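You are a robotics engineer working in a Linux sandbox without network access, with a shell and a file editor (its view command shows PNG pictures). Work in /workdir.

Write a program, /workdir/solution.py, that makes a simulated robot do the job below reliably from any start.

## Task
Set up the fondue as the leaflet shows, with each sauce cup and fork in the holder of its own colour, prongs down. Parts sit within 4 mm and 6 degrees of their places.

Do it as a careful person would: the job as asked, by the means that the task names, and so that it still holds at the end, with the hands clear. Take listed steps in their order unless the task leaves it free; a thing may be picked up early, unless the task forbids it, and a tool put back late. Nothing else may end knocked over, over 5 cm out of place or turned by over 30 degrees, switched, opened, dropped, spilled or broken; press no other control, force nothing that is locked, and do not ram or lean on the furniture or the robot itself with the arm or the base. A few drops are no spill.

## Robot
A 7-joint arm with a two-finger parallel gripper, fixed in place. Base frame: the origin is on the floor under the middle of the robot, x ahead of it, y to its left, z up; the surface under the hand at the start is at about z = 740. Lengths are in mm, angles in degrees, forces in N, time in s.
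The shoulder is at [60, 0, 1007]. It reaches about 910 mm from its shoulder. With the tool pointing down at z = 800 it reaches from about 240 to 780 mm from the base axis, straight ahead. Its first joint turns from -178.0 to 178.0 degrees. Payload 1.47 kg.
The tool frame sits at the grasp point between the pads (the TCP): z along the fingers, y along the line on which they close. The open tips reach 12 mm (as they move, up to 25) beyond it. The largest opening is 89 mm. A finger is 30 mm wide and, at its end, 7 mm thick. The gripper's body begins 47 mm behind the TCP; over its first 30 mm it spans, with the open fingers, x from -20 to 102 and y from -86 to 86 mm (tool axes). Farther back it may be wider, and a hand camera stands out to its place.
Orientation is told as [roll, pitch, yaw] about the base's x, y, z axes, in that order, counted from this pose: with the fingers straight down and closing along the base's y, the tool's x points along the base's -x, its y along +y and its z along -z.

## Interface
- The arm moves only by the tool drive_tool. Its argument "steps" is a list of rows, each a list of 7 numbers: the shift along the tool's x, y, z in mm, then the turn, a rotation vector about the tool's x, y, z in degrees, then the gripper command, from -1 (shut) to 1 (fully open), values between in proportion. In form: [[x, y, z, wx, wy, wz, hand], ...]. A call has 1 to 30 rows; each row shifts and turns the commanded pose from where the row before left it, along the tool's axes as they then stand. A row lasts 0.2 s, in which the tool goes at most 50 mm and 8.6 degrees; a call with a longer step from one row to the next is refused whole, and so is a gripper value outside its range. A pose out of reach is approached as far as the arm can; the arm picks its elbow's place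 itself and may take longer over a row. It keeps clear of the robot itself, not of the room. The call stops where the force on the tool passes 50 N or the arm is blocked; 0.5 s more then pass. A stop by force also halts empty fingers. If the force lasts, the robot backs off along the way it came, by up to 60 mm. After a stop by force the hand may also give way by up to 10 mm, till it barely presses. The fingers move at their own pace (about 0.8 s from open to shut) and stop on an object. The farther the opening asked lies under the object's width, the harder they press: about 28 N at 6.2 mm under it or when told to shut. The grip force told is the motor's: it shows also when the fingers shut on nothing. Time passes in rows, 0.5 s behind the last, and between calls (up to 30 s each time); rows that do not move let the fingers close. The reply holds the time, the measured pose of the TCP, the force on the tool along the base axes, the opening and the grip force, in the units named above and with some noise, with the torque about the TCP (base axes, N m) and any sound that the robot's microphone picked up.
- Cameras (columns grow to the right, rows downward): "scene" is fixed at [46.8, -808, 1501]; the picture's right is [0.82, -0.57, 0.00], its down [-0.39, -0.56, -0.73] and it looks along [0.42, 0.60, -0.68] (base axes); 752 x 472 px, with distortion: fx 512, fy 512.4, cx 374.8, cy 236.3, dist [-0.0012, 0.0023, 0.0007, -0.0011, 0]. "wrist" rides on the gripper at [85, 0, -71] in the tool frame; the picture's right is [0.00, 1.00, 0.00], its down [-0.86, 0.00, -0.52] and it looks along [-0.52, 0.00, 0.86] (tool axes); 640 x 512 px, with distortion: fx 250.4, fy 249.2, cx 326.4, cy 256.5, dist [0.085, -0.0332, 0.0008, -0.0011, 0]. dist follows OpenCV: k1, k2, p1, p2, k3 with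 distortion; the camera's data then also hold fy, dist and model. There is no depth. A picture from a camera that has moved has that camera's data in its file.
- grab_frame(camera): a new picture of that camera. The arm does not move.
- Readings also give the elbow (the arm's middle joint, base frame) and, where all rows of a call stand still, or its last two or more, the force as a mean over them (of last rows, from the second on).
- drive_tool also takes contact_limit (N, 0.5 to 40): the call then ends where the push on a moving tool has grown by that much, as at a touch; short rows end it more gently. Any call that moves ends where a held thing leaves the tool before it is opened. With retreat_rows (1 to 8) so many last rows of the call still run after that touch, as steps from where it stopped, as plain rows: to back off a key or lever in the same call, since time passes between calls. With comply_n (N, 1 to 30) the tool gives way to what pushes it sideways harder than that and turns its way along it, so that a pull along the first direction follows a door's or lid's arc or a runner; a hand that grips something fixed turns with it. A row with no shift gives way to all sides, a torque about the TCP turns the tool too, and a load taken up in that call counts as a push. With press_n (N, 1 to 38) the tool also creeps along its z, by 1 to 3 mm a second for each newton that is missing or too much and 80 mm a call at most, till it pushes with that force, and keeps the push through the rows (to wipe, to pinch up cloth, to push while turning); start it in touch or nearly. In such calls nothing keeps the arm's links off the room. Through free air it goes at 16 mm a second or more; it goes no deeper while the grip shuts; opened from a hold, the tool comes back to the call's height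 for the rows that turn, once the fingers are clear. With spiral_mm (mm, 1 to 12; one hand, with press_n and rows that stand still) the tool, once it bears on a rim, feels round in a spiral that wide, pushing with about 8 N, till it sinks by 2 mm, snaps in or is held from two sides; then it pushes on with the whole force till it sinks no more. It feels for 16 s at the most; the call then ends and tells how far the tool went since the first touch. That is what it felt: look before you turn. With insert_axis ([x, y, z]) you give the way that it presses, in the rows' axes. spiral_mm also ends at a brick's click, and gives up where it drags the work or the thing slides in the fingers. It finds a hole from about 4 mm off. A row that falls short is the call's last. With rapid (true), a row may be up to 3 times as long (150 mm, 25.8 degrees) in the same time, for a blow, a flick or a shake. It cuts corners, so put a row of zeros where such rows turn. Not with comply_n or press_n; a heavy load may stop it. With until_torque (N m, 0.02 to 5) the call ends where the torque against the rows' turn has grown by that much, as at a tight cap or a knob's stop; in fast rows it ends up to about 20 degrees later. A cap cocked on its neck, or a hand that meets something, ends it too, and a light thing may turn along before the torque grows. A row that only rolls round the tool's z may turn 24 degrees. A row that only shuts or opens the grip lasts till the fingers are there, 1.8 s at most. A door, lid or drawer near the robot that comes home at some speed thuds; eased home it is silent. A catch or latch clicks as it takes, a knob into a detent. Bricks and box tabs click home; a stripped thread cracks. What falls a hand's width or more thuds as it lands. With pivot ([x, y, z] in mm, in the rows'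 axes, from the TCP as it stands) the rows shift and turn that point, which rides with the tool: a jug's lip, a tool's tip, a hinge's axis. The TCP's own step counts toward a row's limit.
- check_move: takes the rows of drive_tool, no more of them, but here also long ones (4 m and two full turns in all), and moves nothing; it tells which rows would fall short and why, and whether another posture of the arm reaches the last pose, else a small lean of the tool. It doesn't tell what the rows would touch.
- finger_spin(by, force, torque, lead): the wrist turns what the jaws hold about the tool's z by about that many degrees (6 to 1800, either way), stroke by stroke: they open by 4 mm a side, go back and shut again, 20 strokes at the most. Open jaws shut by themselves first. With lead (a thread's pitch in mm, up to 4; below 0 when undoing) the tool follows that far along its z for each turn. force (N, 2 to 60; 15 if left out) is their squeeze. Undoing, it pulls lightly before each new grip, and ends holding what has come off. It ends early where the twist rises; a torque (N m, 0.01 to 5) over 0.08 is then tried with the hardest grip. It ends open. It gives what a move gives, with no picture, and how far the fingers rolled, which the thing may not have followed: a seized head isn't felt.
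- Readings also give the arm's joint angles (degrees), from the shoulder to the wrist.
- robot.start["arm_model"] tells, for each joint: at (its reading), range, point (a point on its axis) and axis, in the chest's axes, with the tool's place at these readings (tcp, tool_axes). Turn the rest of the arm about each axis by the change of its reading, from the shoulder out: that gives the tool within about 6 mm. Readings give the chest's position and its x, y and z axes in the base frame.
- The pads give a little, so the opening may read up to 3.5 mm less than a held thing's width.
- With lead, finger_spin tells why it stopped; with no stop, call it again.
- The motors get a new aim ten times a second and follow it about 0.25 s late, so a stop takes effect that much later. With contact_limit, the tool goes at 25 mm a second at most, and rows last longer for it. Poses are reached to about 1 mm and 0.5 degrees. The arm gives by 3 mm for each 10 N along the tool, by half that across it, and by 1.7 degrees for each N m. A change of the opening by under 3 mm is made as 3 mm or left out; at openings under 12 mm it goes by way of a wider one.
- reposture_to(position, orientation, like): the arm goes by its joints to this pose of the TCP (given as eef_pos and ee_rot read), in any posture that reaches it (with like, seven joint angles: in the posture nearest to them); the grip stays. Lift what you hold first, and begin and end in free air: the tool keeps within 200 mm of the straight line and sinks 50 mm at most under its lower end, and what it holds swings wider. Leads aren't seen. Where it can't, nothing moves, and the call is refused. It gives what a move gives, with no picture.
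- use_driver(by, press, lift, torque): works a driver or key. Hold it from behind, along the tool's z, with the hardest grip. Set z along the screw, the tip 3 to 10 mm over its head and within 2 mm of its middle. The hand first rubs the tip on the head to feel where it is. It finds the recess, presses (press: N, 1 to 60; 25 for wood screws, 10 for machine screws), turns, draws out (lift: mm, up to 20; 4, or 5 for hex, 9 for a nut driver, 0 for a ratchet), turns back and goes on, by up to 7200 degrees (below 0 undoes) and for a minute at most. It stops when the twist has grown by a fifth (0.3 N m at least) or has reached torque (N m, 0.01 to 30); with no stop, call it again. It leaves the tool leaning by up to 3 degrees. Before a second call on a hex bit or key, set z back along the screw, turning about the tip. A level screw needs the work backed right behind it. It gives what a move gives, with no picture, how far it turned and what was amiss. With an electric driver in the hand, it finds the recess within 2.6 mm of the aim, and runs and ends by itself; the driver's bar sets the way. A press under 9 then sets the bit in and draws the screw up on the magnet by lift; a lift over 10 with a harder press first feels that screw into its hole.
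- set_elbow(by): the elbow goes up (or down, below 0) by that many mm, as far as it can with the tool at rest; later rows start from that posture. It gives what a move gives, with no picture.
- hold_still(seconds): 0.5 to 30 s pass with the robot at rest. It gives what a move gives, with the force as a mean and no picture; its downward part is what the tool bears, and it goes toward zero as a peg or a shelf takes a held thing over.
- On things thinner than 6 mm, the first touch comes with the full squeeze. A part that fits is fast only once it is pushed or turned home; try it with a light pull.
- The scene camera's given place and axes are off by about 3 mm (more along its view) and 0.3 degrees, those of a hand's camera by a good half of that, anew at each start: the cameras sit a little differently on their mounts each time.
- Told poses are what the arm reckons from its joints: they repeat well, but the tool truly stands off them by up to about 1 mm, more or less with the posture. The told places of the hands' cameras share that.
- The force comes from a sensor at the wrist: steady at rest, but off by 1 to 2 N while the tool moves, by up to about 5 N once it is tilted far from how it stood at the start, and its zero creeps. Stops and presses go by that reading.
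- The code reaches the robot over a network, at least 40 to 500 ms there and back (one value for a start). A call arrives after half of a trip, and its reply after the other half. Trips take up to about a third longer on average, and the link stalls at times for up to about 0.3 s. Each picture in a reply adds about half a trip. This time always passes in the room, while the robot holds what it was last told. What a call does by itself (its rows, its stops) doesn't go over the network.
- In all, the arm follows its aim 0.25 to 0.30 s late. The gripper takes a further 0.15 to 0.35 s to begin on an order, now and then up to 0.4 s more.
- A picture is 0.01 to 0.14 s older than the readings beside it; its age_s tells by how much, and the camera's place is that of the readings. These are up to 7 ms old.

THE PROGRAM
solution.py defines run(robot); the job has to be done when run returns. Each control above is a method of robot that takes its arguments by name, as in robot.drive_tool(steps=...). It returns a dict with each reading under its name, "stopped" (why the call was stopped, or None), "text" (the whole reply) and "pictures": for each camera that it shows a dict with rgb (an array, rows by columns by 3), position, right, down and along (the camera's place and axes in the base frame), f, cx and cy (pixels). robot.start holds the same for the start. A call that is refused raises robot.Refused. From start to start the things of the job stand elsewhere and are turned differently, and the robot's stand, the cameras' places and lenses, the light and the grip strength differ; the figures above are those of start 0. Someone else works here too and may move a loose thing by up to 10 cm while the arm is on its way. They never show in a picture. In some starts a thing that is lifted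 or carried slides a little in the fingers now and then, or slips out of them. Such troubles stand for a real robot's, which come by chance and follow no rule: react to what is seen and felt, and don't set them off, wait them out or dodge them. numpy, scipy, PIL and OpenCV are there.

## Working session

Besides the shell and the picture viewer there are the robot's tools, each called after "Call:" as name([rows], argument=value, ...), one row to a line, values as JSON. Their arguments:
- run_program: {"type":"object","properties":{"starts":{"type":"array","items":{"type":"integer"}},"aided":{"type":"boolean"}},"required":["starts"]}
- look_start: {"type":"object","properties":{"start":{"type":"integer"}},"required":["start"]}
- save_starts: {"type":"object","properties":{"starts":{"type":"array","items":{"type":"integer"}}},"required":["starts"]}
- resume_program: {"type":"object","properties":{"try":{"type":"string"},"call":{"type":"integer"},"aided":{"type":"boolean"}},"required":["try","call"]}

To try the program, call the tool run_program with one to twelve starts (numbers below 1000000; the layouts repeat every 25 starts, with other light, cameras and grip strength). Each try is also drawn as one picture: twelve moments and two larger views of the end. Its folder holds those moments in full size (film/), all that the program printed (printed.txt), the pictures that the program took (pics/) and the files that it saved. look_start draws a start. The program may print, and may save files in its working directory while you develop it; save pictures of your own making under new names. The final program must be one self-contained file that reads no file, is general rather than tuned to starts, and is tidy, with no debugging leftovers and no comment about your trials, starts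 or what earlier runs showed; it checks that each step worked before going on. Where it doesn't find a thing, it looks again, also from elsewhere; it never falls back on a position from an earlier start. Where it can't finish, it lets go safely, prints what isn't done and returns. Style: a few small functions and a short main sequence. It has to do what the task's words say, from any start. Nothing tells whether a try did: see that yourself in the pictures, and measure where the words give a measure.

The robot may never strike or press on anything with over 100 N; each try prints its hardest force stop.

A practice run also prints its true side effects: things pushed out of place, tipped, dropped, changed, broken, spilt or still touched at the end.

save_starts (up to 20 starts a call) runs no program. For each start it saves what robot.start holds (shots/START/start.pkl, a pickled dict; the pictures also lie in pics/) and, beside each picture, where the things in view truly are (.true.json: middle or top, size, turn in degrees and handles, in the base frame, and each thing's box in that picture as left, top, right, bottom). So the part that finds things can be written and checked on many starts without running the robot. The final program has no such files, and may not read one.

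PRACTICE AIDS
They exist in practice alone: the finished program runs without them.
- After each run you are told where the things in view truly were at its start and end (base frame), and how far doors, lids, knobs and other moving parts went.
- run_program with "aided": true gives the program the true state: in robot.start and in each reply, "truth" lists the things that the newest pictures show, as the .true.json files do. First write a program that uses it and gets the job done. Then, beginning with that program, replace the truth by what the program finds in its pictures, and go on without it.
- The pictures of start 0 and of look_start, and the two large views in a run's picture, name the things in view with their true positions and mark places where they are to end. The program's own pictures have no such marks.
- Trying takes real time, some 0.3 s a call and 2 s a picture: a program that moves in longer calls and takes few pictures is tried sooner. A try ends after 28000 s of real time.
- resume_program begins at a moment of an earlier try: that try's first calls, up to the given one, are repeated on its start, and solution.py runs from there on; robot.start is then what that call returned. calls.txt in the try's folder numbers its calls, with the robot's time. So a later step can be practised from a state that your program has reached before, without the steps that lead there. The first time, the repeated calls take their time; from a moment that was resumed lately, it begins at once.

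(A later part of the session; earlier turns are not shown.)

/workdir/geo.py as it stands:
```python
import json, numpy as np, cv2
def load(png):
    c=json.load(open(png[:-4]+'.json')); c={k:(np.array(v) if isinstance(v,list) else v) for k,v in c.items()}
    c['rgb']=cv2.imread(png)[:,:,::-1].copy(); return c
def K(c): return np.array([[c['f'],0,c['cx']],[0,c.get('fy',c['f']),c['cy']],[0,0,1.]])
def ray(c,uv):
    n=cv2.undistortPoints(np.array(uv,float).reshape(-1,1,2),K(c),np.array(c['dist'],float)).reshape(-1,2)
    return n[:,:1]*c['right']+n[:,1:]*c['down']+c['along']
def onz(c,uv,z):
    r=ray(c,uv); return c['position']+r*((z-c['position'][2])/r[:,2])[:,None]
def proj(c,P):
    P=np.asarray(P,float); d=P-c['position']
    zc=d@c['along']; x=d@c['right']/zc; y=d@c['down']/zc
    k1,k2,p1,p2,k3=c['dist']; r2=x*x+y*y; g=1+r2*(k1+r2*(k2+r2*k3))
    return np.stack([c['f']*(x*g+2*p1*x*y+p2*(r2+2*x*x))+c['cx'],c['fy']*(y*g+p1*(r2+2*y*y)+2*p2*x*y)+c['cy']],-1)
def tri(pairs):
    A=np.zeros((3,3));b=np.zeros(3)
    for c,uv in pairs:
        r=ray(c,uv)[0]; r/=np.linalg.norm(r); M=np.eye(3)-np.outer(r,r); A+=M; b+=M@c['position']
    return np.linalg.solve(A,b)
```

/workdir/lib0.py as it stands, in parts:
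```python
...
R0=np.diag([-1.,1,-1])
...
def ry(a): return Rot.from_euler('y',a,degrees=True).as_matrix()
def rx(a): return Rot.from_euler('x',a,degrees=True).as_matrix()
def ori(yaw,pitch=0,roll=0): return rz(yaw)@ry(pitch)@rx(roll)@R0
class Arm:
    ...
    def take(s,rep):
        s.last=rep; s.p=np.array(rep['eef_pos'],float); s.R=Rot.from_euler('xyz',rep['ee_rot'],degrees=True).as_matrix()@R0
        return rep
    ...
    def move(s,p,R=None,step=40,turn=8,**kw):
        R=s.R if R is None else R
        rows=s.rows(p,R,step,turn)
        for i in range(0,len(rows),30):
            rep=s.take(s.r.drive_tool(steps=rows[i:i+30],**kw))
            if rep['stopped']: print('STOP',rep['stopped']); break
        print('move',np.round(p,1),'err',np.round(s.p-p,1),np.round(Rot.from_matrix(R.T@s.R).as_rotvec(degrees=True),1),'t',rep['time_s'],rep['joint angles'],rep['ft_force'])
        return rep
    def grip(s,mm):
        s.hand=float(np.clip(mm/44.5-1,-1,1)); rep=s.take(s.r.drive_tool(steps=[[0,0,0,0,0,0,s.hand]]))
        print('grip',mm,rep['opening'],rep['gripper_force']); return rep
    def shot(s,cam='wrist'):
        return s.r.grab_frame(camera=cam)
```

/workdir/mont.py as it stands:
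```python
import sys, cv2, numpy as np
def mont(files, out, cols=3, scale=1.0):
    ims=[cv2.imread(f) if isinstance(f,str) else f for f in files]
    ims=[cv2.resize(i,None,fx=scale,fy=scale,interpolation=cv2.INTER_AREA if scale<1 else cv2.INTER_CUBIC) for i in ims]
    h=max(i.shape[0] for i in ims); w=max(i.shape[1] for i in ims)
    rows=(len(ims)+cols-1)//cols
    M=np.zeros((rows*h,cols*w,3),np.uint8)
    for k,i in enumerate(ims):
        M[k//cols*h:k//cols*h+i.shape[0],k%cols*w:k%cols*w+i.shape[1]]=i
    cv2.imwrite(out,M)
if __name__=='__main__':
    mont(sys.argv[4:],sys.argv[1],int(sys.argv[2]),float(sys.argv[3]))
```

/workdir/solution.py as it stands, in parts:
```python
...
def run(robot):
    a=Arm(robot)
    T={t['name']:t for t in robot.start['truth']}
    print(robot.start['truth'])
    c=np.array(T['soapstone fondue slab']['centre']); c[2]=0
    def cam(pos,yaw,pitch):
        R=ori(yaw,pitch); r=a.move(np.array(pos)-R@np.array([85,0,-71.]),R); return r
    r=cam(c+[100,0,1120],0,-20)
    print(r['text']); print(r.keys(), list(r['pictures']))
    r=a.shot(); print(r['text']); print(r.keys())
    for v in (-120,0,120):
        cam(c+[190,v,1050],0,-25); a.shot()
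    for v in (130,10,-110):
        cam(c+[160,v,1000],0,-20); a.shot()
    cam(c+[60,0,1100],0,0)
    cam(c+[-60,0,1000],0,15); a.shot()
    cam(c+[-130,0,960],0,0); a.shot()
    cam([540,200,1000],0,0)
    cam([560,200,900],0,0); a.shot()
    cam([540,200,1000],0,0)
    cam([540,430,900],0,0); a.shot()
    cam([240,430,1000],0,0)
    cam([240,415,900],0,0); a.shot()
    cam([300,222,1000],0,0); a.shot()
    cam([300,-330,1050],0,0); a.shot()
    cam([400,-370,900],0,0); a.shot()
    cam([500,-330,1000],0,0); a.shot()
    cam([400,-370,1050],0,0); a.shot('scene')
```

View /workdir/v/a.png

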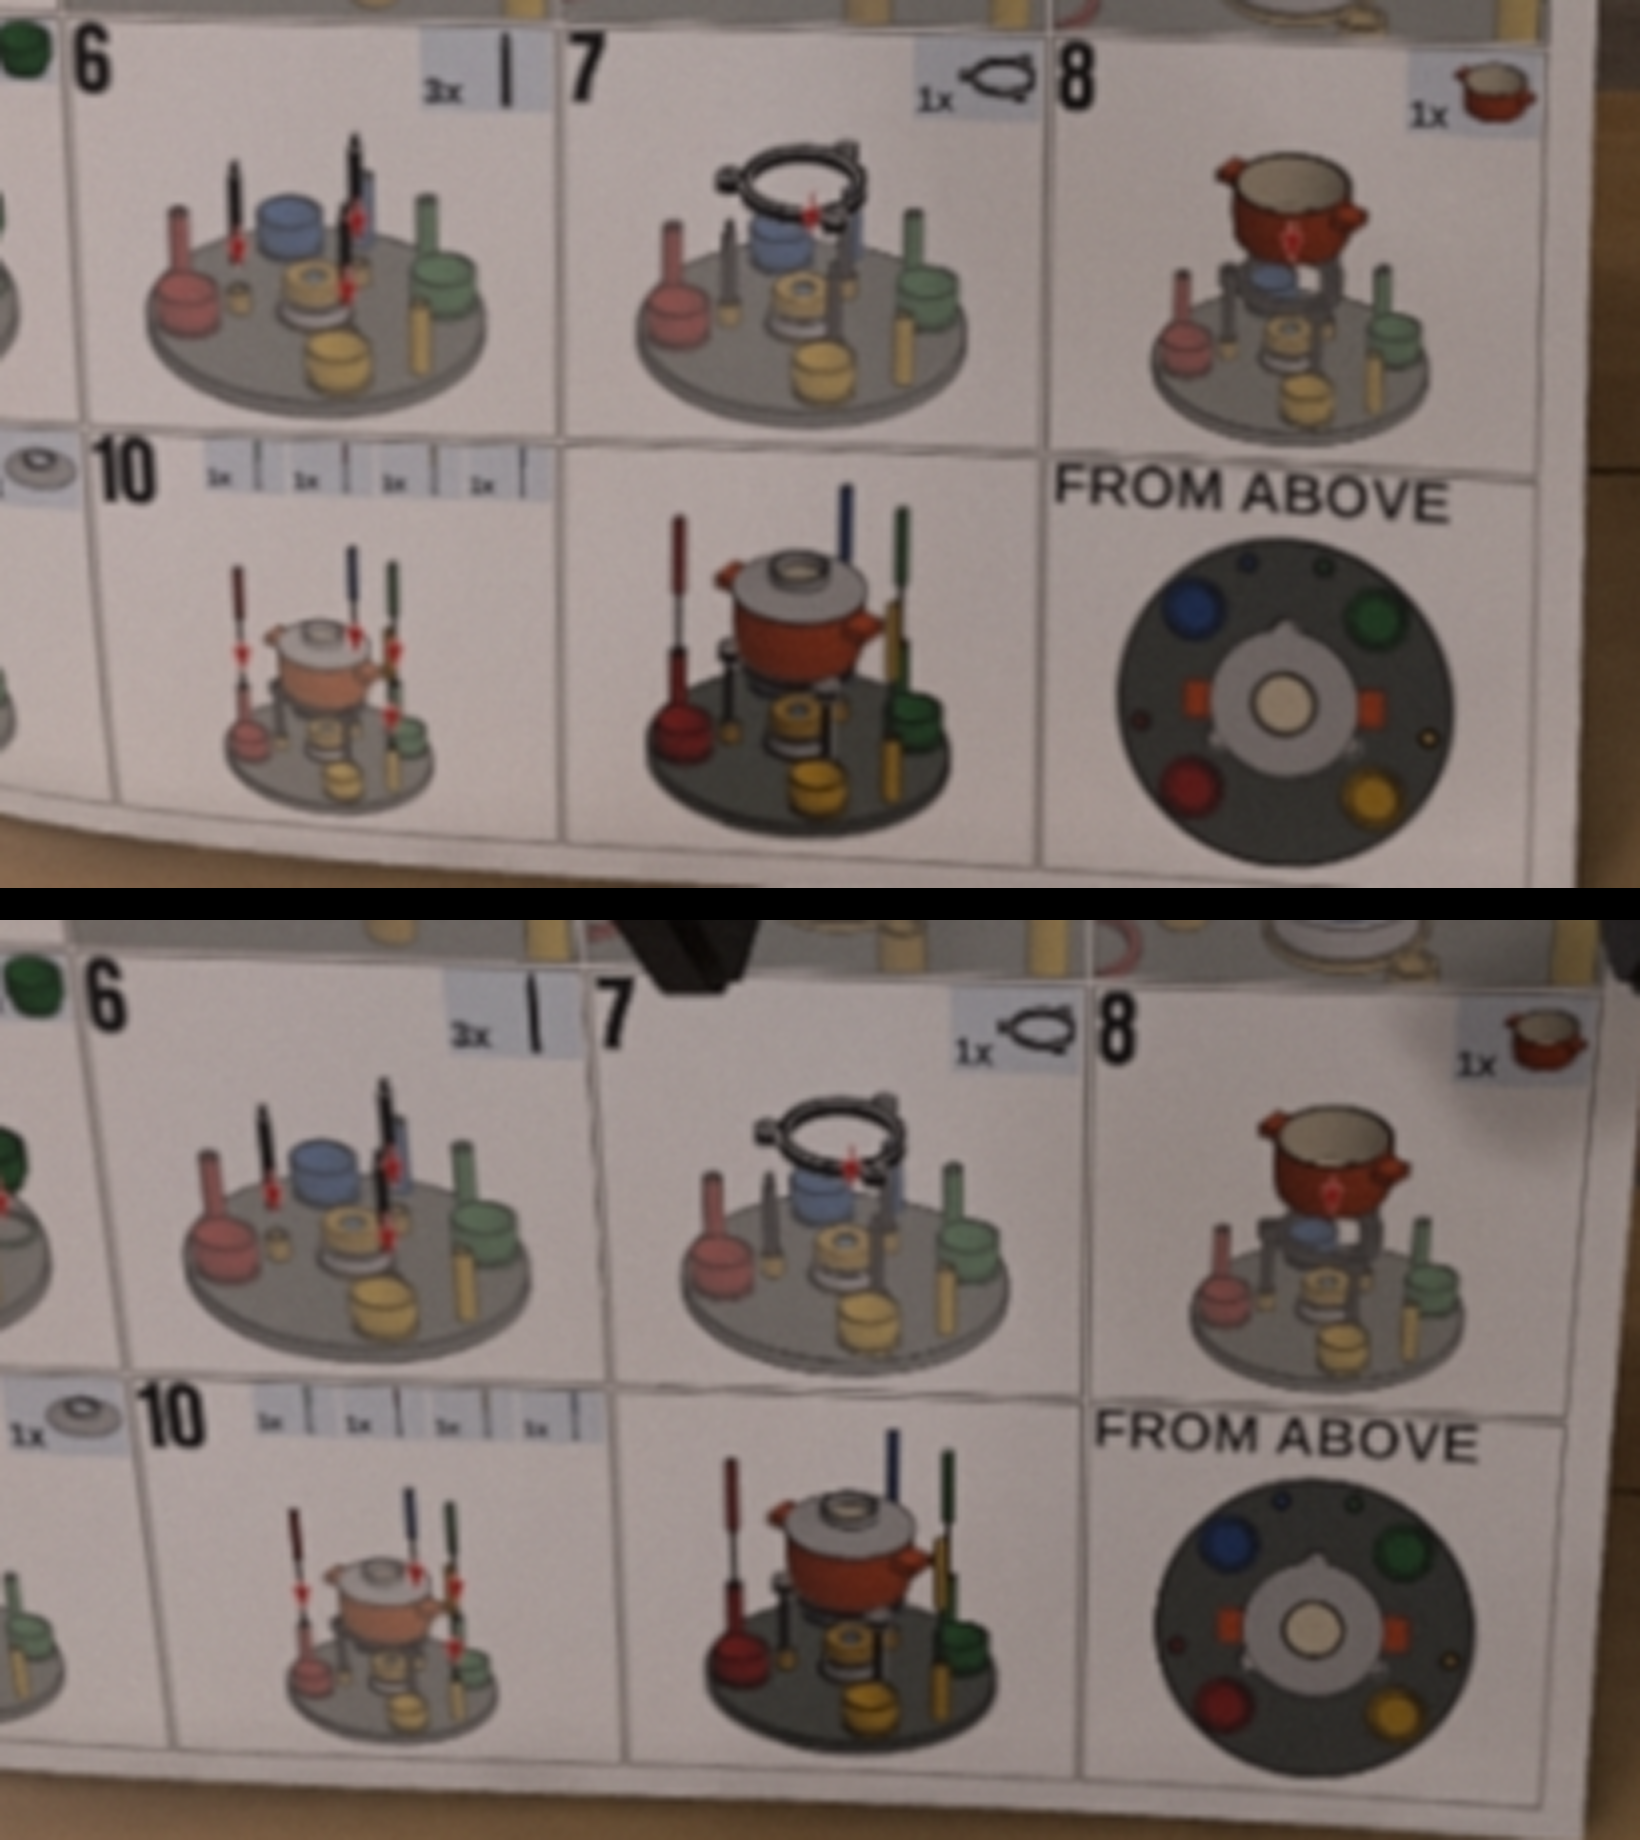

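View /workdir/v/b.png

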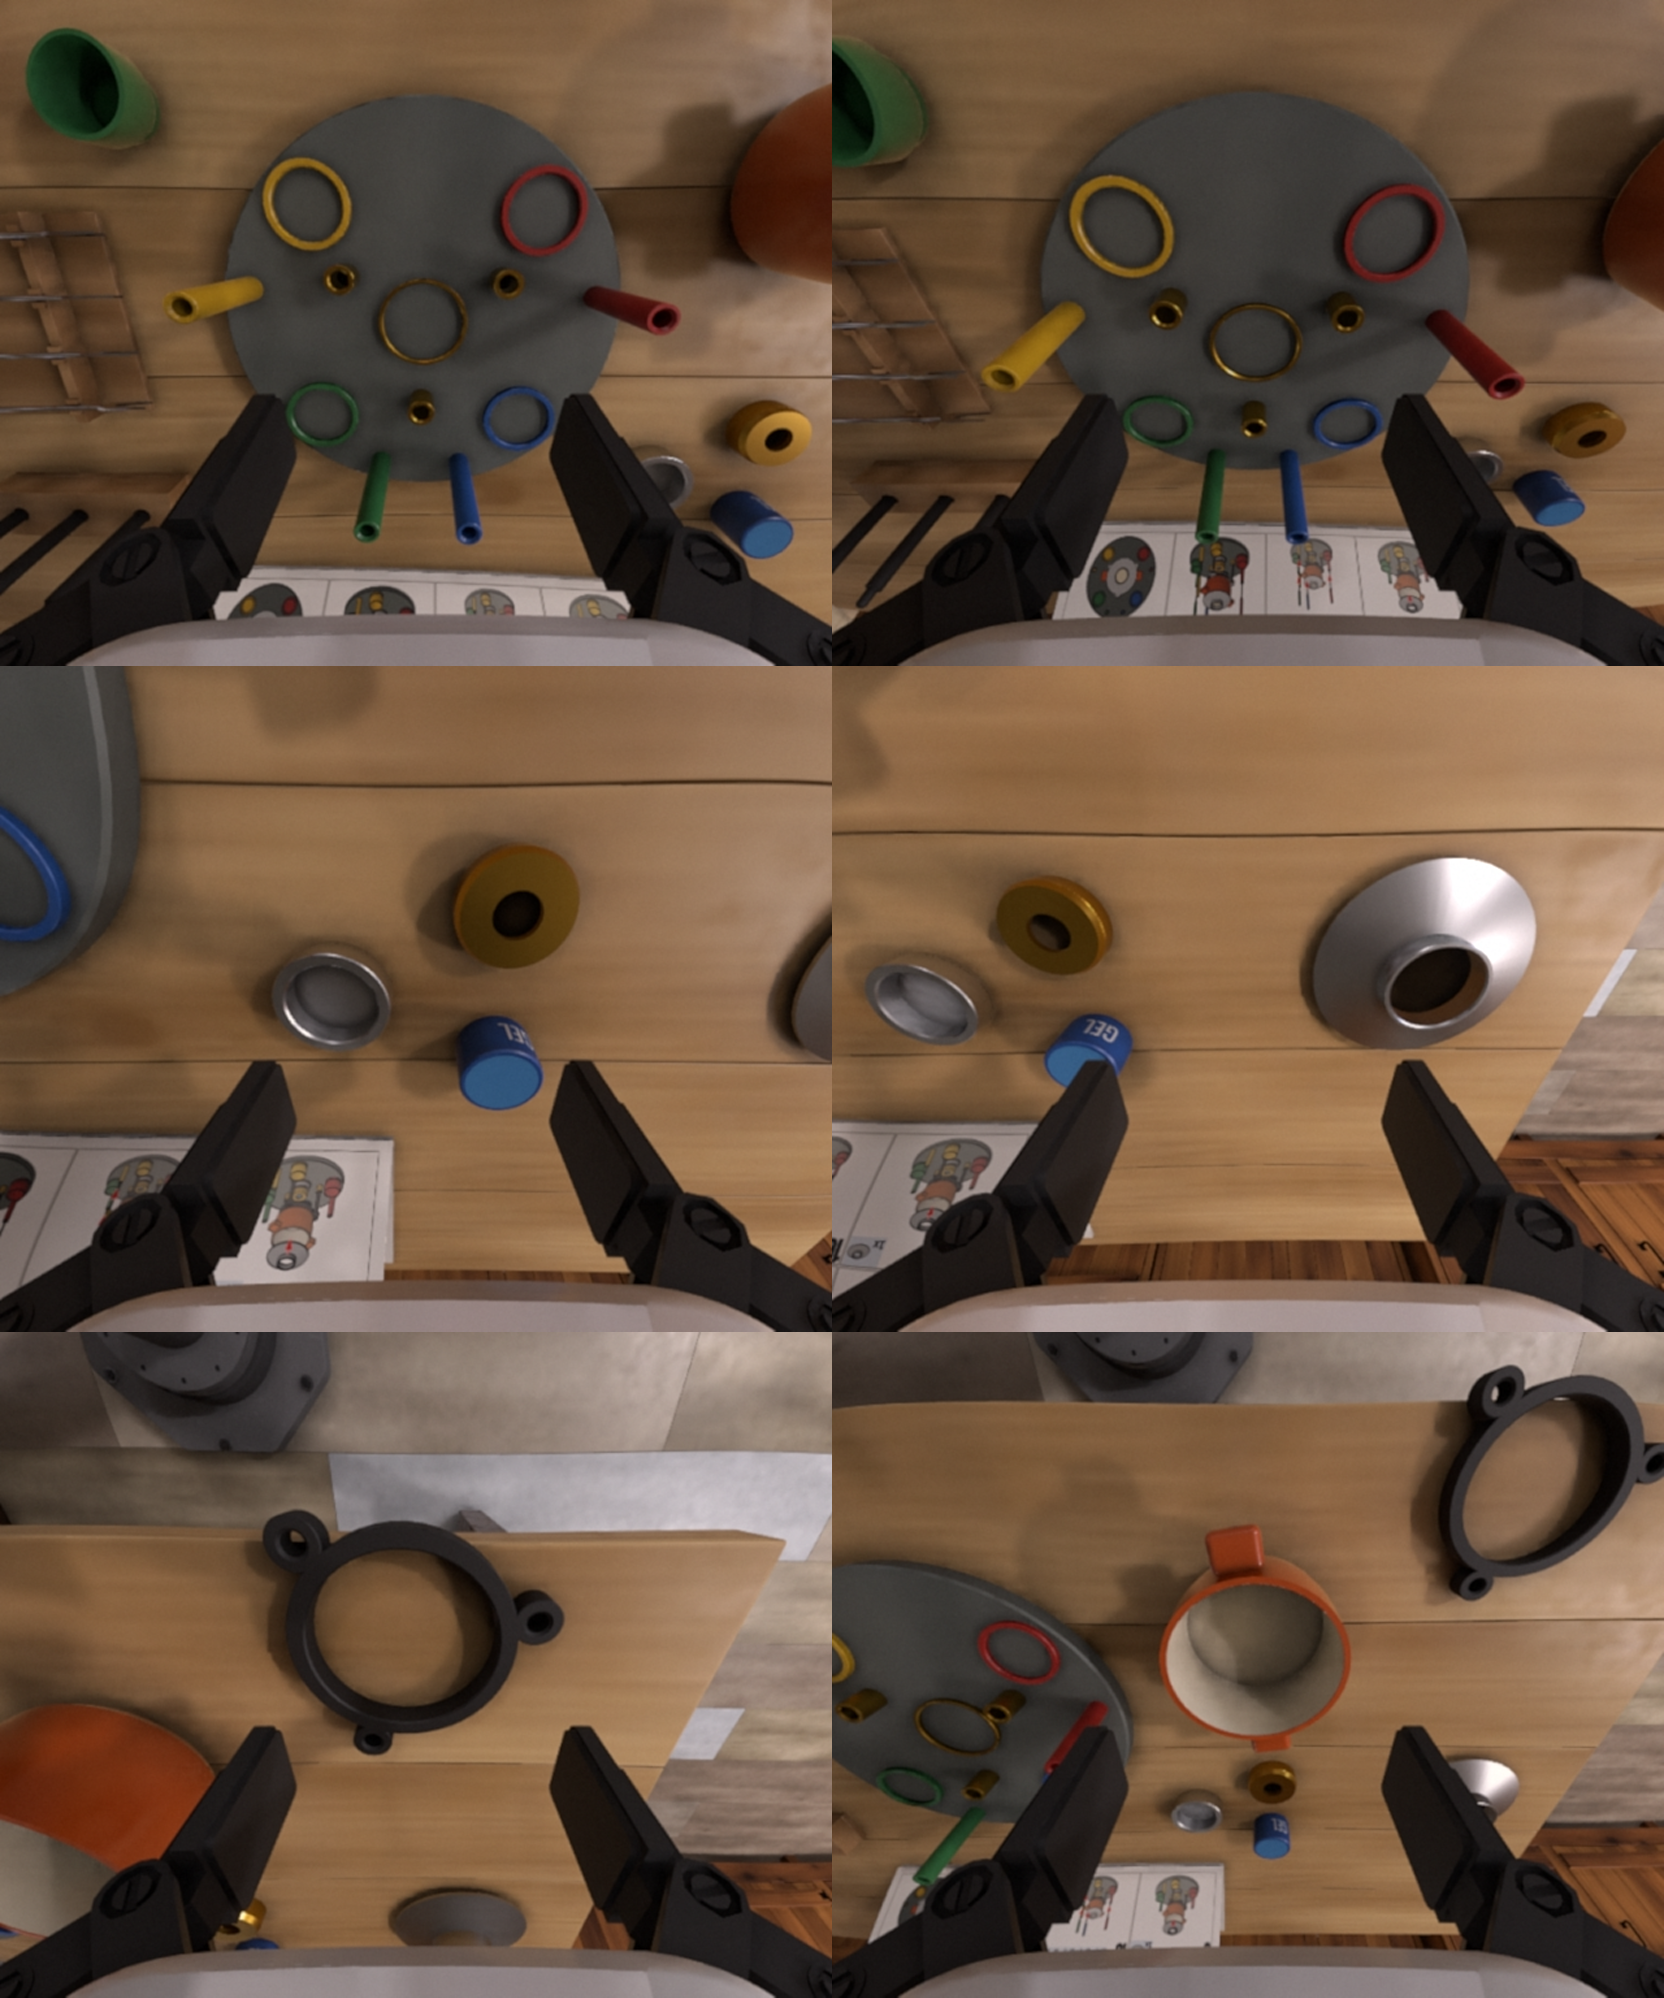

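```bash
cd /workdir; python3 - <<'E'
import cv2
from mont import mont
from geo import *
P='/workdir/runs/004_start0/pics/'
mont([cv2.imread(P+f'{n:03d}_wrist.png') for n in (38,40,42)]+[P+'045_scene.png'],'v/b.png',2,1.1)
ims=[]
for s in range(25):
    c=load(f'shots/{s}/pics/000_scene.png'); t=json.load(open(f'shots/{s}/pics/000_scene.true.json'))['things'][0]
    a=np.radians(t['yaw']+90); u=np.array([np.cos(a),np.sin(a),0]); v=np.array([-np.sin(a),np.cos(a),0])
    U,V=np.meshgrid(np.arange(420,-280,-3.5),np.arange(650,-700,-3.5),indexing='ij')
    Pp=np.array([*t['centre'][:2],755])+U[...,None]*u+V[...,None]*v
    m=proj(c,Pp).astype(np.float32)
    ims.append(cv2.remap(c['rgb'][:,:,::-1],m[...,0],m[...,1],cv2.INTER_LINEAR))
mont(ims,'v/a.png',4,1)
E
```

```text
(no output)
```

View /workdir/v/a.png

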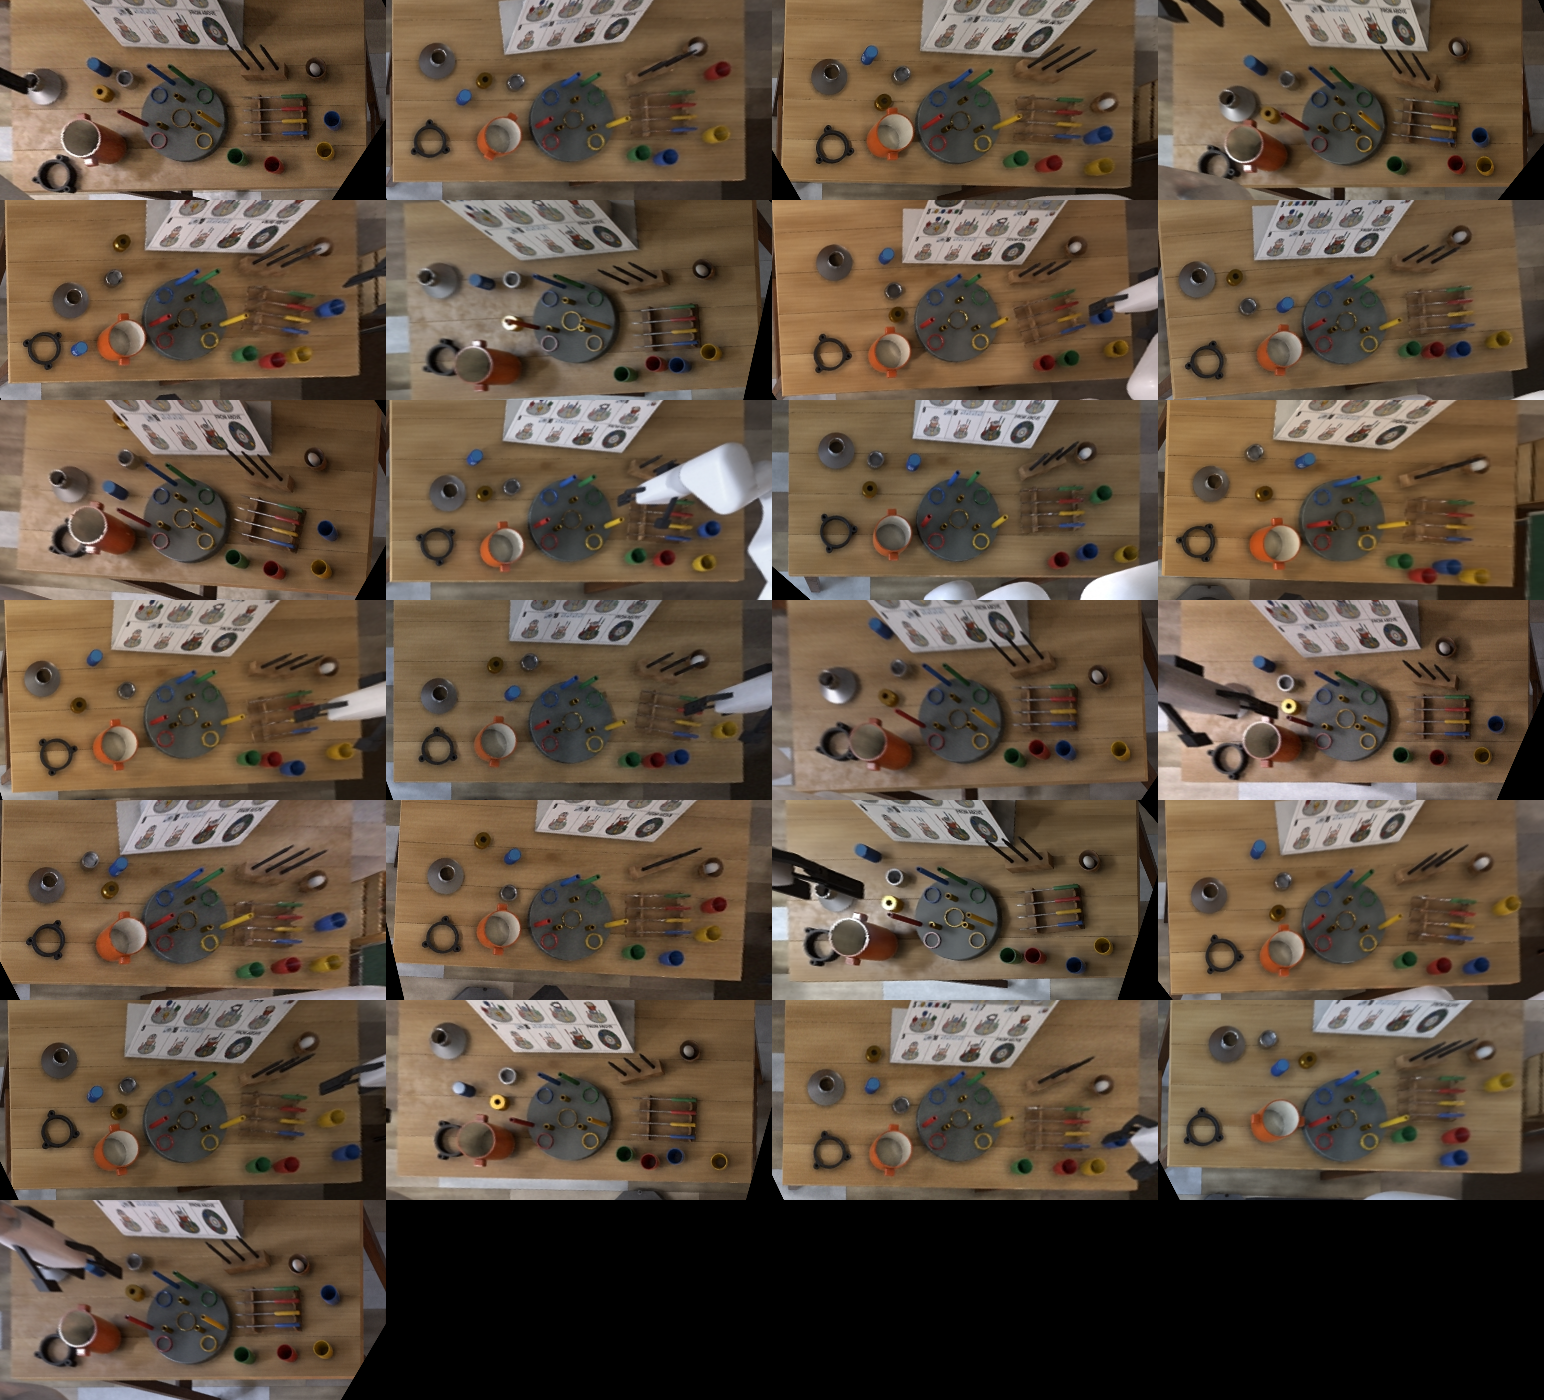

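View /workdir/v/b.png

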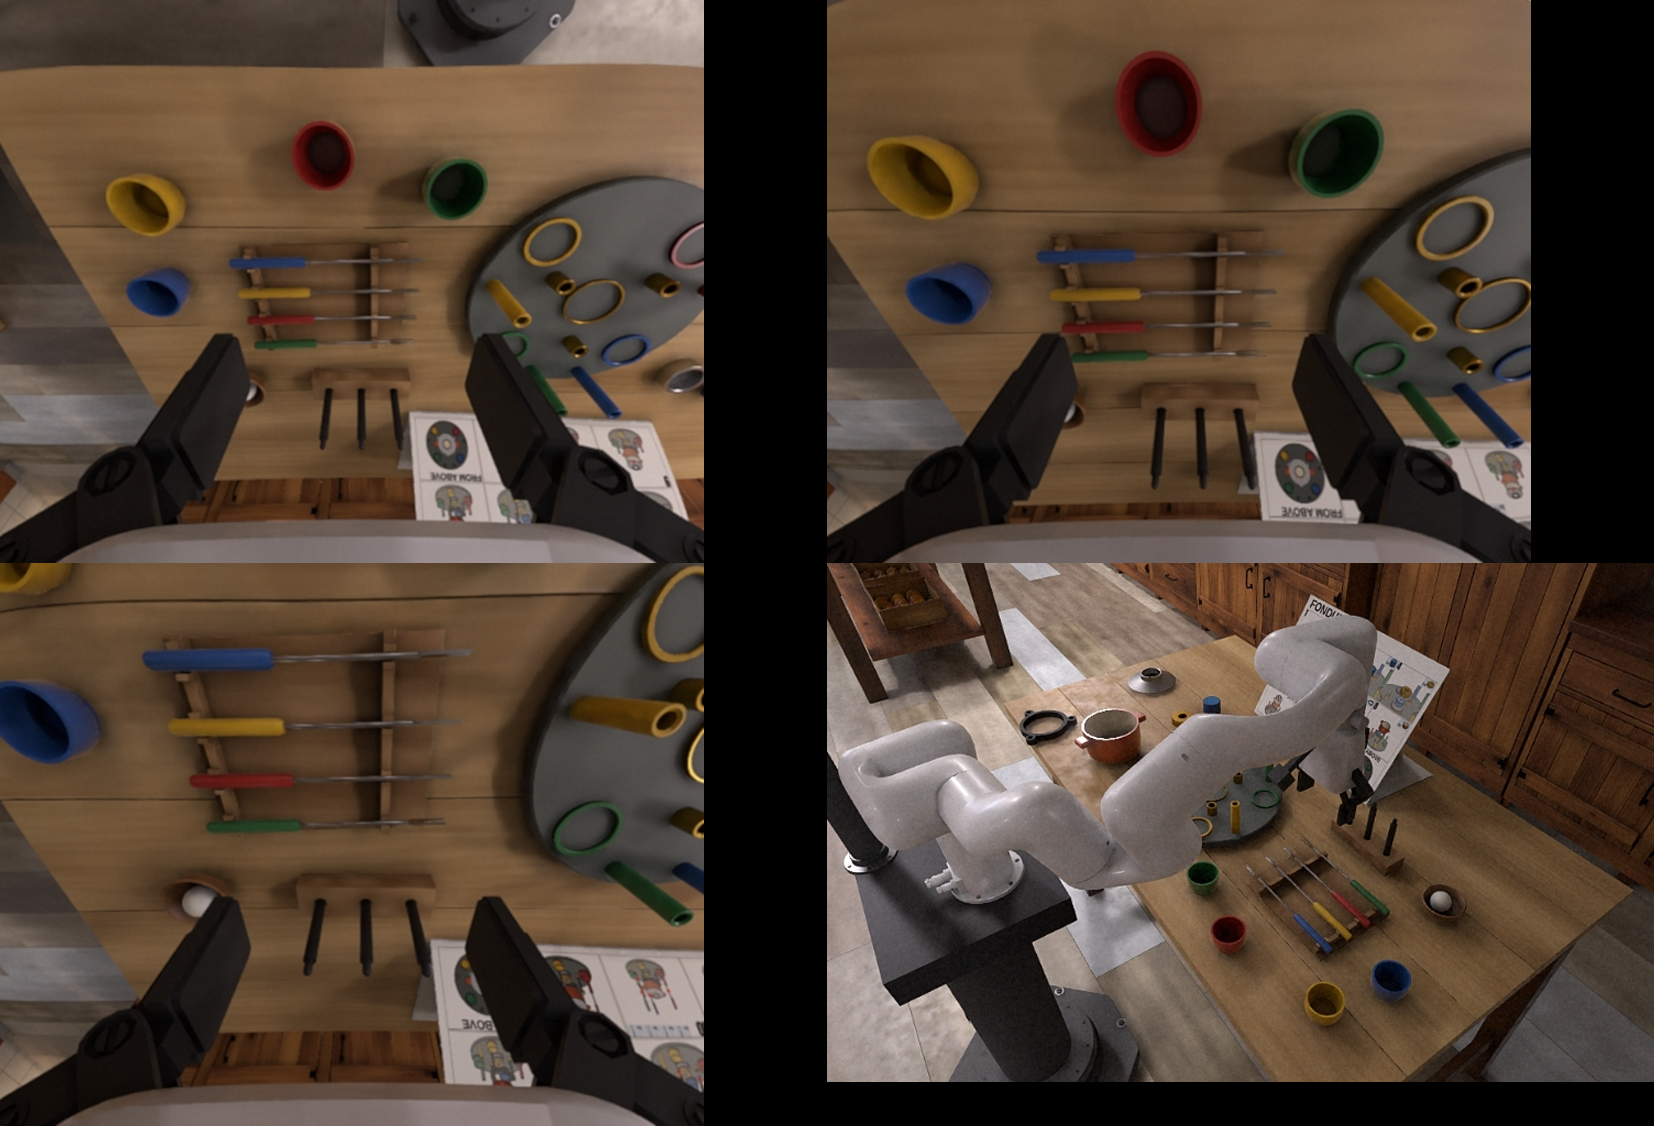

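```bash
cd /workdir; cat > kin.py <<'E'
class Chain:
    def __init__(s,start):
        m=start['arm_model']; o=np.array(start['chest position'],float)
        s.at=np.array(m['at']); s.lim=np.array(m['range']); s.pt=np.array(m['point'])+o
        s.ax=np.array(m['axis']); s.ax/=np.linalg.norm(s.ax,axis=1)[:,None]
        s.p0=np.array(m['tcp'])+o; s.R0=Rot.from_matrix(np.array(m['tool_axes']).T).as_matrix()
    def fk(s,q):
        Rs=Rot.from_rotvec(s.ax*(q-s.at)[:,None],degrees=True).as_matrix()
        R=np.eye(3); t=np.zeros(3); pts=[];axs=[]
        for i in range(7):
            pts.append(R@s.pt[i]+t); axs.append(R@s.ax[i])
            t=t+R@(s.pt[i]-Rs[i]@s.pt[i]); R=R@Rs[i]
        return R@s.p0+t,R@s.R0,np.array(pts),np.array(axs)
    def ik(s,p,R,q,pull=0.3,n=60):
        q=np.array(q,float)
        for it in range(n):
            pc,Rc,pts,axs=s.fk(q)
            e=np.r_[p-pc,300*Rot.from_matrix(R@Rc.T).as_rotvec()]
            J=np.r_[np.cross(axs,pc-pts).T,300*axs.T]
            Ji=J.T@np.linalg.inv(J@J.T+25*np.eye(6))
            g=np.zeros(7); g[2]=-pull*np.radians(q[2])*(it<n-15)
            dq=np.degrees(Ji@e+g-Ji@(J@g))
            dq*=min(1,15/max(np.abs(dq).max(),1e-9))
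            q=np.clip(q+dq,s.lim[:,0]+2,s.lim[:,1]-2)
            if np.abs(dq).max()<0.01: break
        return q,np.linalg.norm(e)
    def posture(s,p,R):
        az=np.degrees(np.arctan2(p[1],p[0]-60)); best=None
        for j7 in (0,-120,120):
            q,e=s.ik(p,R,[az,10,0,90,0,80,j7])
            if best is None or e<best[1]-0.5: best=(q,e)
            if e<0.5: break
        return best
E
cat lib0.py kin.py > l.py; python3 - <<'E'
from l import *
import time
st=pickle.load(open('/workdir/shots/0/start.pkl','rb')); c=Chain(st)
np.set_printoptions(precision=1,suppress=True,linewidth=150)
print(c.fk(np.array([97.2, -86.9, -68.0, 86.1, -88.6, 112.4, -175.2]))[0], 'vs 540.7 -332.8 926.6')
print(c.fk(np.zeros(7))[0],c.fk(np.zeros(7))[2],c.fk(np.zeros(7))[3],c.fk(np.zeros(7))[1])
t=time.time()
for r in (260,300,500,700,760,780,800,840,880):
  for z in (765,900,1000):
    out=[]
    for pit in (0,10,20,30,40):
        R=ry(-pit)@ori(180); q,e=c.posture(np.array([r,0,z]),R); out.append(f'{e:5.1f} q4={q[3]:4.0f} q6={q[5]:4.0f}')
    print(r,z,' | '.join(out))
print(time.time()-t)
E
```

```text
[ 540.8 -332.8  926.8] vs 540.7 -332.8 926.6
[ -41.1    0.3 1889.4] [[  59.9    0.2 1007.1]
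 [  59.9    0.2 1007.1]
 [  59.8    0.2 1300.1]
 [ 112.4    0.3 1300.1]
 [  34.9    0.3 1642.6]
 [  34.9    0.3 1642.6]
 [ -41.1    0.2 1739.6]] [[ 0.  0.  1.]
 [-0.  1.  0.]
 [-0.  0.  1.]
 [-0.  1. -0.]
 [-0.  0.  1.]
 [-0.  1. -0.]
 [-0.  0.  1.]] [[-1.  0. -0.]
 [-0. -1.  0.]
 [-0.  0.  1.]]
260 765  47.9 q4= 179 q6=  25 | 231.4 q4= 179 q6=  86 |  54.0 q4= 171 q6=  -5 | 197.3 q4= 179 q6=  98 | 248.6 q4= 179 q6= 108
260 900   0.0 q4= 171 q6=  68 |   0.0 q4= 178 q6=  66 |  75.9 q4= 179 q6=  73 |  82.3 q4= 179 q6=  84 | 104.2 q4= 179 q6=  90
260 1000   0.0 q4= 155 q6=  84 |   0.0 q4= 161 q6=  80 |   0.0 q4= 168 q6=  77 |   0.0 q4= 174 q6=  76 |  17.3 q4= 179 q6=  78
300 765   0.0 q4= 175 q6=  21 |  52.1 q4= 179 q6=   8 |  85.5 q4= 179 q6= -15 | 190.5 q4= 179 q6= -34 |  43.9 q4= 179 q6= -93
300 900   0.0 q4= 165 q6=  60 |   0.0 q4= 173 q6=  54 |  31.7 q4= 179 q6=  52 | 148.7 q4= 179 q6=  70 | 125.5 q4= 179 q6=  72
300 1000   0.0 q4= 151 q6=  79 |   0.0 q4= 158 q6=  72 |   0.0 q4= 165 q6=  67 |   0.0 q4= 173 q6=  63 |  18.0 q4= 179 q6=  62
500 765   0.0 q4= 135 q6=  29 |   0.0 q4= 144 q6=  13 |   0.0 q4= 151 q6=  -5 |   0.0 q4= 157 q6= -24 |   0.0 q4= 159 q6= -44
500 900   0.0 q4= 130 q6=  51 |   0.0 q4= 139 q6=  37 |   0.0 q4= 148 q6=  23 |   0.0 q4= 157 q6=   7 |   0.0 q4= 163 q6= -12
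500 1000   0.0 q4= 119 q6=  68 |   0.0 q4= 129 q6=  55 |   0.0 q4= 139 q6=  42 |   0.0 q4= 148 q6=  28 |   0.0 q4= 157 q6=  12
700 765   0.0 q4=  82 q6=  51 |   0.0 q4=  96 q6=  33 |   0.0 q4= 106 q6=  15 |   0.0 q4= 114 q6=  -2 |   0.0 q4= 119 q6= -19
700 900   0.0 q4=  76 q6=  67 |   0.0 q4=  92 q6=  49 |   0.0 q4= 104 q6=  32 |   0.0 q4= 114 q6=  15 |   0.0 q4= 122 q6=  -2
700 1000   0.0 q4=  61 q6=  83 |   0.0 q4=  81 q6=  64 |   0.0 q4=  96 q6=  47 |   0.0 q4= 107 q6=  30 |   0.0 q4= 117 q6=  13
760 765   0.0 q4=  55 q6=  63 |   0.0 q4=  75 q6=  42 |   0.0 q4=  89 q6=  24 |   0.0 q4=  98 q6=   6 |   0.0 q4= 104 q6= -11
760 900   0.0 q4=  42 q6=  81 |   0.0 q4=  70 q6=  58 |   0.0 q4=  86 q6=  39 |   0.0 q4=  98 q6=  21 |   0.0 q4= 107 q6=   4
760 1000  20.1 q4=  30 q6=  95 |   0.0 q4=  55 q6=  73 |   0.0 q4=  77 q6=  53 |   0.0 q4=  91 q6=  35 |   0.0 q4= 102 q6=  17
780 765   0.0 q4=  37 q6=  71 |   0.0 q4=  67 q6=  46 |   0.0 q4=  82 q6=  27 |   0.0 q4=  92 q6=   9 |   0.0 q4=  99 q6=  -8
780 900   9.6 q4=  36 q6=  83 |   0.0 q4=  60 q6=  62 |   0.0 q4=  79 q6=  42 |   0.0 q4=  92 q6=  23 |   0.0 q4= 101 q6=   6
780 1000  31.6 q4=   8 q6= 102 |   0.0 q4=  39 q6=  80 |   0.0 q4=  69 q6=  56 |   0.0 q4=  85 q6=  37 |   0.0 q4=  97 q6=  19
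800 765  15.8 q4=  30 q6=  74 |   0.0 q4=  56 q6=  51 |   0.0 q4=  74 q6=  30 |   0.0 q4=  86 q6=  12 |   0.0 q4=  93 q6=  -5
800 900  28.0 q4=  35 q6=  83 |   0.0 q4=  47 q6=  67 |   0.0 q4=  71 q6=  45 |   0.0 q4=  86 q6=  26 |   0.0 q4=  95 q6=   8
800 1000  55.6 q4=  30 q6=  93 |  12.8 q4=  31 q6=  83 |   0.0 q4=  59 q6=  60 |   0.0 q4=  78 q6=  39 |   0.0 q4=  91 q6=  21
840 765  53.1 q4=  13 q6=  81 |  14.2 q4=  31 q6=  62 |   0.0 q4=  54 q6=  40 |   0.0 q4=  70 q6=  19 |   0.0 q4=  79 q6=   1
840 900  65.5 q4=  33 q6=  83 |  22.9 q4=  36 q6=  71 |   0.0 q4=  49 q6=  54 |   0.0 q4=  70 q6=  32 |   0.0 q4=  82 q6=  14
840 1000  91.4 q4=  30 q6=  92 |  47.6 q4=  33 q6=  80 |   6.9 q4=  32 q6=  71 |   0.0 q4=  61 q6=  46 |   0.0 q4=  77 q6=  26
880 765  88.0 q4=  10 q6=  81 |  52.5 q4=  15 q6=  69 |  17.8 q4=  29 q6=  51 |   0.0 q4=  47 q6=  30 |   0.0 q4=  62 q6=  10
880 900 103.4 q4=  32 q6=  82 |  60.9 q4=  34 q6=  71 |  24.6 q4=  26 q6=  64 |   0.0 q4=  47 q6=  42 |   0.0 q4=  66 q6=  21
880 1000 127.8 q4=  30 q6=  91 |  85.2 q4=  30 q6=  81 |  41.2 q4=  36 q6=  67 |   4.4 q4=  12 q6=  67 |   0.0 q4=  59 q6=  33
1.3054335117340088
```

```bash
cd /workdir; python3 - <<'E'
from geo import *
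P='runs/004_start0/pics/'
a=load(P+'002_wrist.png'); b=load(P+'007_wrist.png'); c=load(P+'016_wrist.png'); s=load('shots/0/pics/000_scene.png')
f=lambda x,y:(639-x/1.3,511-y/1.3)
print('TL',tri([(a,f(180,213)),(b,f(58,185)),(s,(443,29))]))
print('TR',tri([(a,f(638,222)),(b,f(768,196)),(s,(566,95))]))
print('BL',tri([(a,f(201,502)),(b,f(79,641)),(c,f(945-832,1845-1332))]))
print('BR',tri([(a,f(600,522)),(c,f(1560-832,1876-1332)),(s,(503,222))]))
E
cat > body.py <<'E'
CAM=np.array([85,0,-71.]); LOOK=np.array([-.5152,0,.8571])
def run(robot):
    a=Arm(robot); ch=Chain(robot.start)
    T={t['name']:t for t in robot.start['truth']}
    c=np.array(T['soapstone fondue slab']['centre']); c[2]=756
    def jump(p,R):
        q,e=ch.posture(np.array(p,float),R)
        r=robot.reposture_to(position=list(map(float,p)),orientation=list(map(float,Rot.from_matrix(R@R0).as_euler('xyz',degrees=True))),like=list(map(float,q)))
        a.take(r); print('jump',np.round(a.p-p,1),np.round(Rot.from_matrix(R.T@a.R).as_rotvec(degrees=True),1),r['time_s'],r['joint angles'],np.round(q),r['stopped'])
    def view(t,yaw,pitch,d,name):
        R=ori(yaw,pitch); p=np.array(t)-R@(LOOK*d+CAM)
        a.move([*a.p[:2],max(a.p[2],930)]); a.move([*p[:2],max(p[2],930)],R); a.move(p,R); a.shot(); print('SHOT',name)
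    jump([480,-44,1050],ori(180))
    for d in ([0,0,0],[0,0,0],[.3,0,0],[.3,0,0],[.3,0,0],[.3,0,0],[0,.5,0],[0,.5,0],[0,.5,0],[0,0,.5],[0,0,.5],[0,0,.5],[-1,0,0],[-1,0,0],[0,-2,0],[0,0,0]):
        r=a.take(robot.drive_tool(steps=[[*d,0,0,0,1]])); print(d,r['eef_pos'],r['ee_rot'],r['time_s'])
    r=a.take(robot.hold_still(seconds=1)); print(r['eef_pos'],r['ee_rot'],r['time_s'])
    for yaw,pitch,d in ((180,15,260),(135,0,260),(90,15,260),(45,0,260),(20,25,280),(90,30,240),(180,0,260),(225,20,260),(270,15,260),(315,0,260),(270,0,300),(200,20,350)):
        view(c,yaw,pitch,d,'slab')
    a.move([480,-200,1050],ori(180))
    for hand in (89,50,12):
        a.grip(hand); a.shot()
    a.grip(89)
    sc=robot.start['pictures']['scene']
    p=sc['position']+sc['along']*430
    print(p)
    jump(p,ori(145)); a.shot('scene')
    a.move(p,ori(145)@rx(0)); 
    a.move(p,ori(55)); a.shot('scene')
    a.grip(12); a.shot('scene'); a.move(p,ori(145)); a.shot('scene')
E
cat lib0.py kin.py body.py > solution.py
```

```text
TL [ 940.79403031  182.32388212 1000.75255854]
TR [ 900.5937734  -248.29434585 1007.93247577]
BL [844.60265477 273.30755924 553.02924916]
BR [ 739.29091261 -277.08205991  786.922848  ]
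```

Call:
run_program(starts=[0], aided=true)

```text
start 0: the program crashed; ended at 82 s after 75 calls; force stops 0; side effects: none; picture: runs/005_start0/film.png
truly, at the start (base frame, mm): soapstone fondue slab middle [506.0, -44.0, 784.0], turned -91.0 degrees; burner cup middle [651.0, 153.0, 749.0], turned 85.0 degrees; fuel tin middle [689.0, 240.0, 756.0], turned -118.0 degrees; burner crown middle [604.0, 240.0, 748.0], turned 52.0 degrees; iron leg middle [671.0, -278.0, 798.0], turned -91.0 degrees; iron leg middle [671.0, -328.0, 798.0], turned -91.0 degrees; iron leg middle [670.0, -378.0, 798.0], turned -91.0 degrees; pot ring middle [315.0, 415.0, 748.0], turned 12.0 degrees; fondue pot middle [414.0, 222.0, 777.0], turned 9.0 degrees; splash guard middle [633.0, 452.0, 756.0], turned -34.0 degrees; green sauce cup middle [366.0, -238.0, 758.0], turned -87.0 degrees; red sauce cup middle [336.0, -362.0, 758.0], turned 55.0 degrees; blue sauce cup middle [487.0, -566.0, 758.0], turned 166.0 degrees; yellow sauce cup middle [382.0, -539.0, 758.0], turned 25.0 degrees; blue fondue fork middle [447.0, -367.0, 762.0], turned 1.0 degrees; yellow fondue fork middle [489.0, -366.0, 762.0], turned 1.0 degrees
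truly, at the end (base frame, mm): soapstone fondue slab middle [506.0, -44.0, 784.0], turned -91.0 degrees; burner cup middle [651.0, 153.0, 749.0], turned 85.0 degrees; fuel tin middle [689.0, 240.0, 756.0], turned -118.0 degrees; burner crown middle [604.0, 240.0, 748.0], turned 52.0 degrees; iron leg middle [671.0, -278.0, 798.0], turned -91.0 degrees; iron leg middle [671.0, -328.0, 798.0], turned -91.0 degrees; iron leg middle [670.0, -378.0, 798.0], turned -91.0 degrees; pot ring middle [315.0, 415.0, 748.0], turned 12.0 degrees; fondue pot middle [414.0, 222.0, 777.0], turned 9.0 degrees; splash guard middle [633.0, 452.0, 756.0], turned -34.0 degrees; green sauce cup middle [366.0, -238.0, 758.0], turned -87.0 degrees; red sauce cup middle [336.0, -362.0, 758.0], turned 55.0 degrees; blue sauce cup middle [487.0, -566.0, 758.0], turned 166.0 degrees; yellow sauce cup middle [382.0, -539.0, 758.0], turned 25.0 degrees; blue fondue fork middle [447.0, -367.0, 762.0], turned 1.0 degrees; yellow fondue fork middle [489.0, -366.0, 762.0], turned 1.0 degrees
.0, 0.1, -0.1]
move [506. -36. 930.] err [-0.4  0.6  0. ] [ 0.   0.2 -0.1] t 57.8 [-4.8, 0.2, -6.5, 123.4, 17.1, 60.6, -110.4] [0.0, -0.1, 0.1]
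move [506.  -36.  915.3] err [ 0.5 -0.3 -0.2] [ 0.1 -0.2  0.1] t 58.7 [-4.7, 1.5, -6.4, 124.4, 17.3, 58.3, -110.7] [0.8, -0.2, 0.6]
SHOT slab
move [506.5 -36.3 930. ] err [-0.5 -0.6 -0.3] [-0.2 -0.1  0. ] t 60.0 [-4.8, 0.2, -6.5, 123.4, 16.8, 60.3, -110.0] [-0.1, 0.2, 0.0]
move [471.4  -9.4 930. ] err [0.8 0.6 0.1] [-0.1  0.1 -0.4] t 62.0 [0.4, -8.4, -1.7, 132.5, -0.1, 55.9, -136.5] [0.1, -0.2, 0.0]
move [471.4  -9.4 907.8] err [-0.7 -0.6  0.4] [0.1 0.  0.2] t 63.0 [0.4, -6.9, -1.7, 134.7, -0.3, 52.2, -135.9] [0.1, -0.2, 0.1]
SHOT slab
move [470.7 -10.  930. ] err [ 0.1  0.4 -0.4] [-0.  -0.1  0. ] t 64.2 [0.5, -8.6, -1.7, 132.8, -0.4, 55.8, -135.8] [0.1, -0.2, 0.1]
move [506.   25.6 942.1] err [0.  0.5 0.2] [-0.   0.1  0.1] t 66.1 [0.6, -2.8, 2.7, 124.4, 0.3, 58.4, -86.8] [-0.2, -0.4, 0.2]
move [506.   25.6 942.1] err [-0.1 -1.4 -0. ] [-0.1  0.2  0. ] t 67.1 [0.5, -2.8, 2.5, 124.4, 0.3, 58.3, -87.2] [0.1, -0.1, 0.1]
SHOT slab
move [505.9  24.2 942.1] err [ 0.   0.2 -0.1] [0. 0. 0.] t 68.3 [0.5, -2.8, 2.6, 124.4, 0.3, 58.3, -87.2] [-0.2, 0.1, -0.1]
move [ 516.6  -40.2 1003.8] err [0.  0.3 0.4] [ 0.  -0.1 -0. ] t 71.0 [-11.5, -15.6, 2.8, 132.8, 14.1, 46.1, -37.0] [0.1, 0.0, -0.2]
move [ 516.6  -40.2 1003.8] err [ 0.4  0.5 -0.4] [-0.  -0.2 -0.2] t 72.0 [-11.4, -15.5, 2.7, 132.8, 14.1, 45.9, -37.2] [-0.2, 0.2, 0.0]
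SHOT slab
move [ 480 -200 1050] err [-0.8 -0.6  0.6] [-0.1 -0.   0.2] t 74.1 [-21.4, -3.0, -4.0, 106.5, -0.3, 76.4, -25.2] [-0.2, -0.3, 0.2]
grip 89 88.8 0.0
grip 50 49.9 0.1
grip 12 12.0 0.1
grip 89 88.8 0.0
[ 226.583 -548.237 1209.288]
Traceback (most recent call last):
  File "solution.py", line 92, in run
    jump(p,ori(145)); a.shot('scene')
    ~~~~^^^^^^^^^^^^
  File "solution.py", line 74, in jump
    r=robot.reposture_to(position=list(map(float,p)),orientation=list(map(float,Rot.from_matrix(R@R0).as_euler('xyz',degrees=True))),like=list(map(float,q)))
Refused: it found no way there; nothing moved
```

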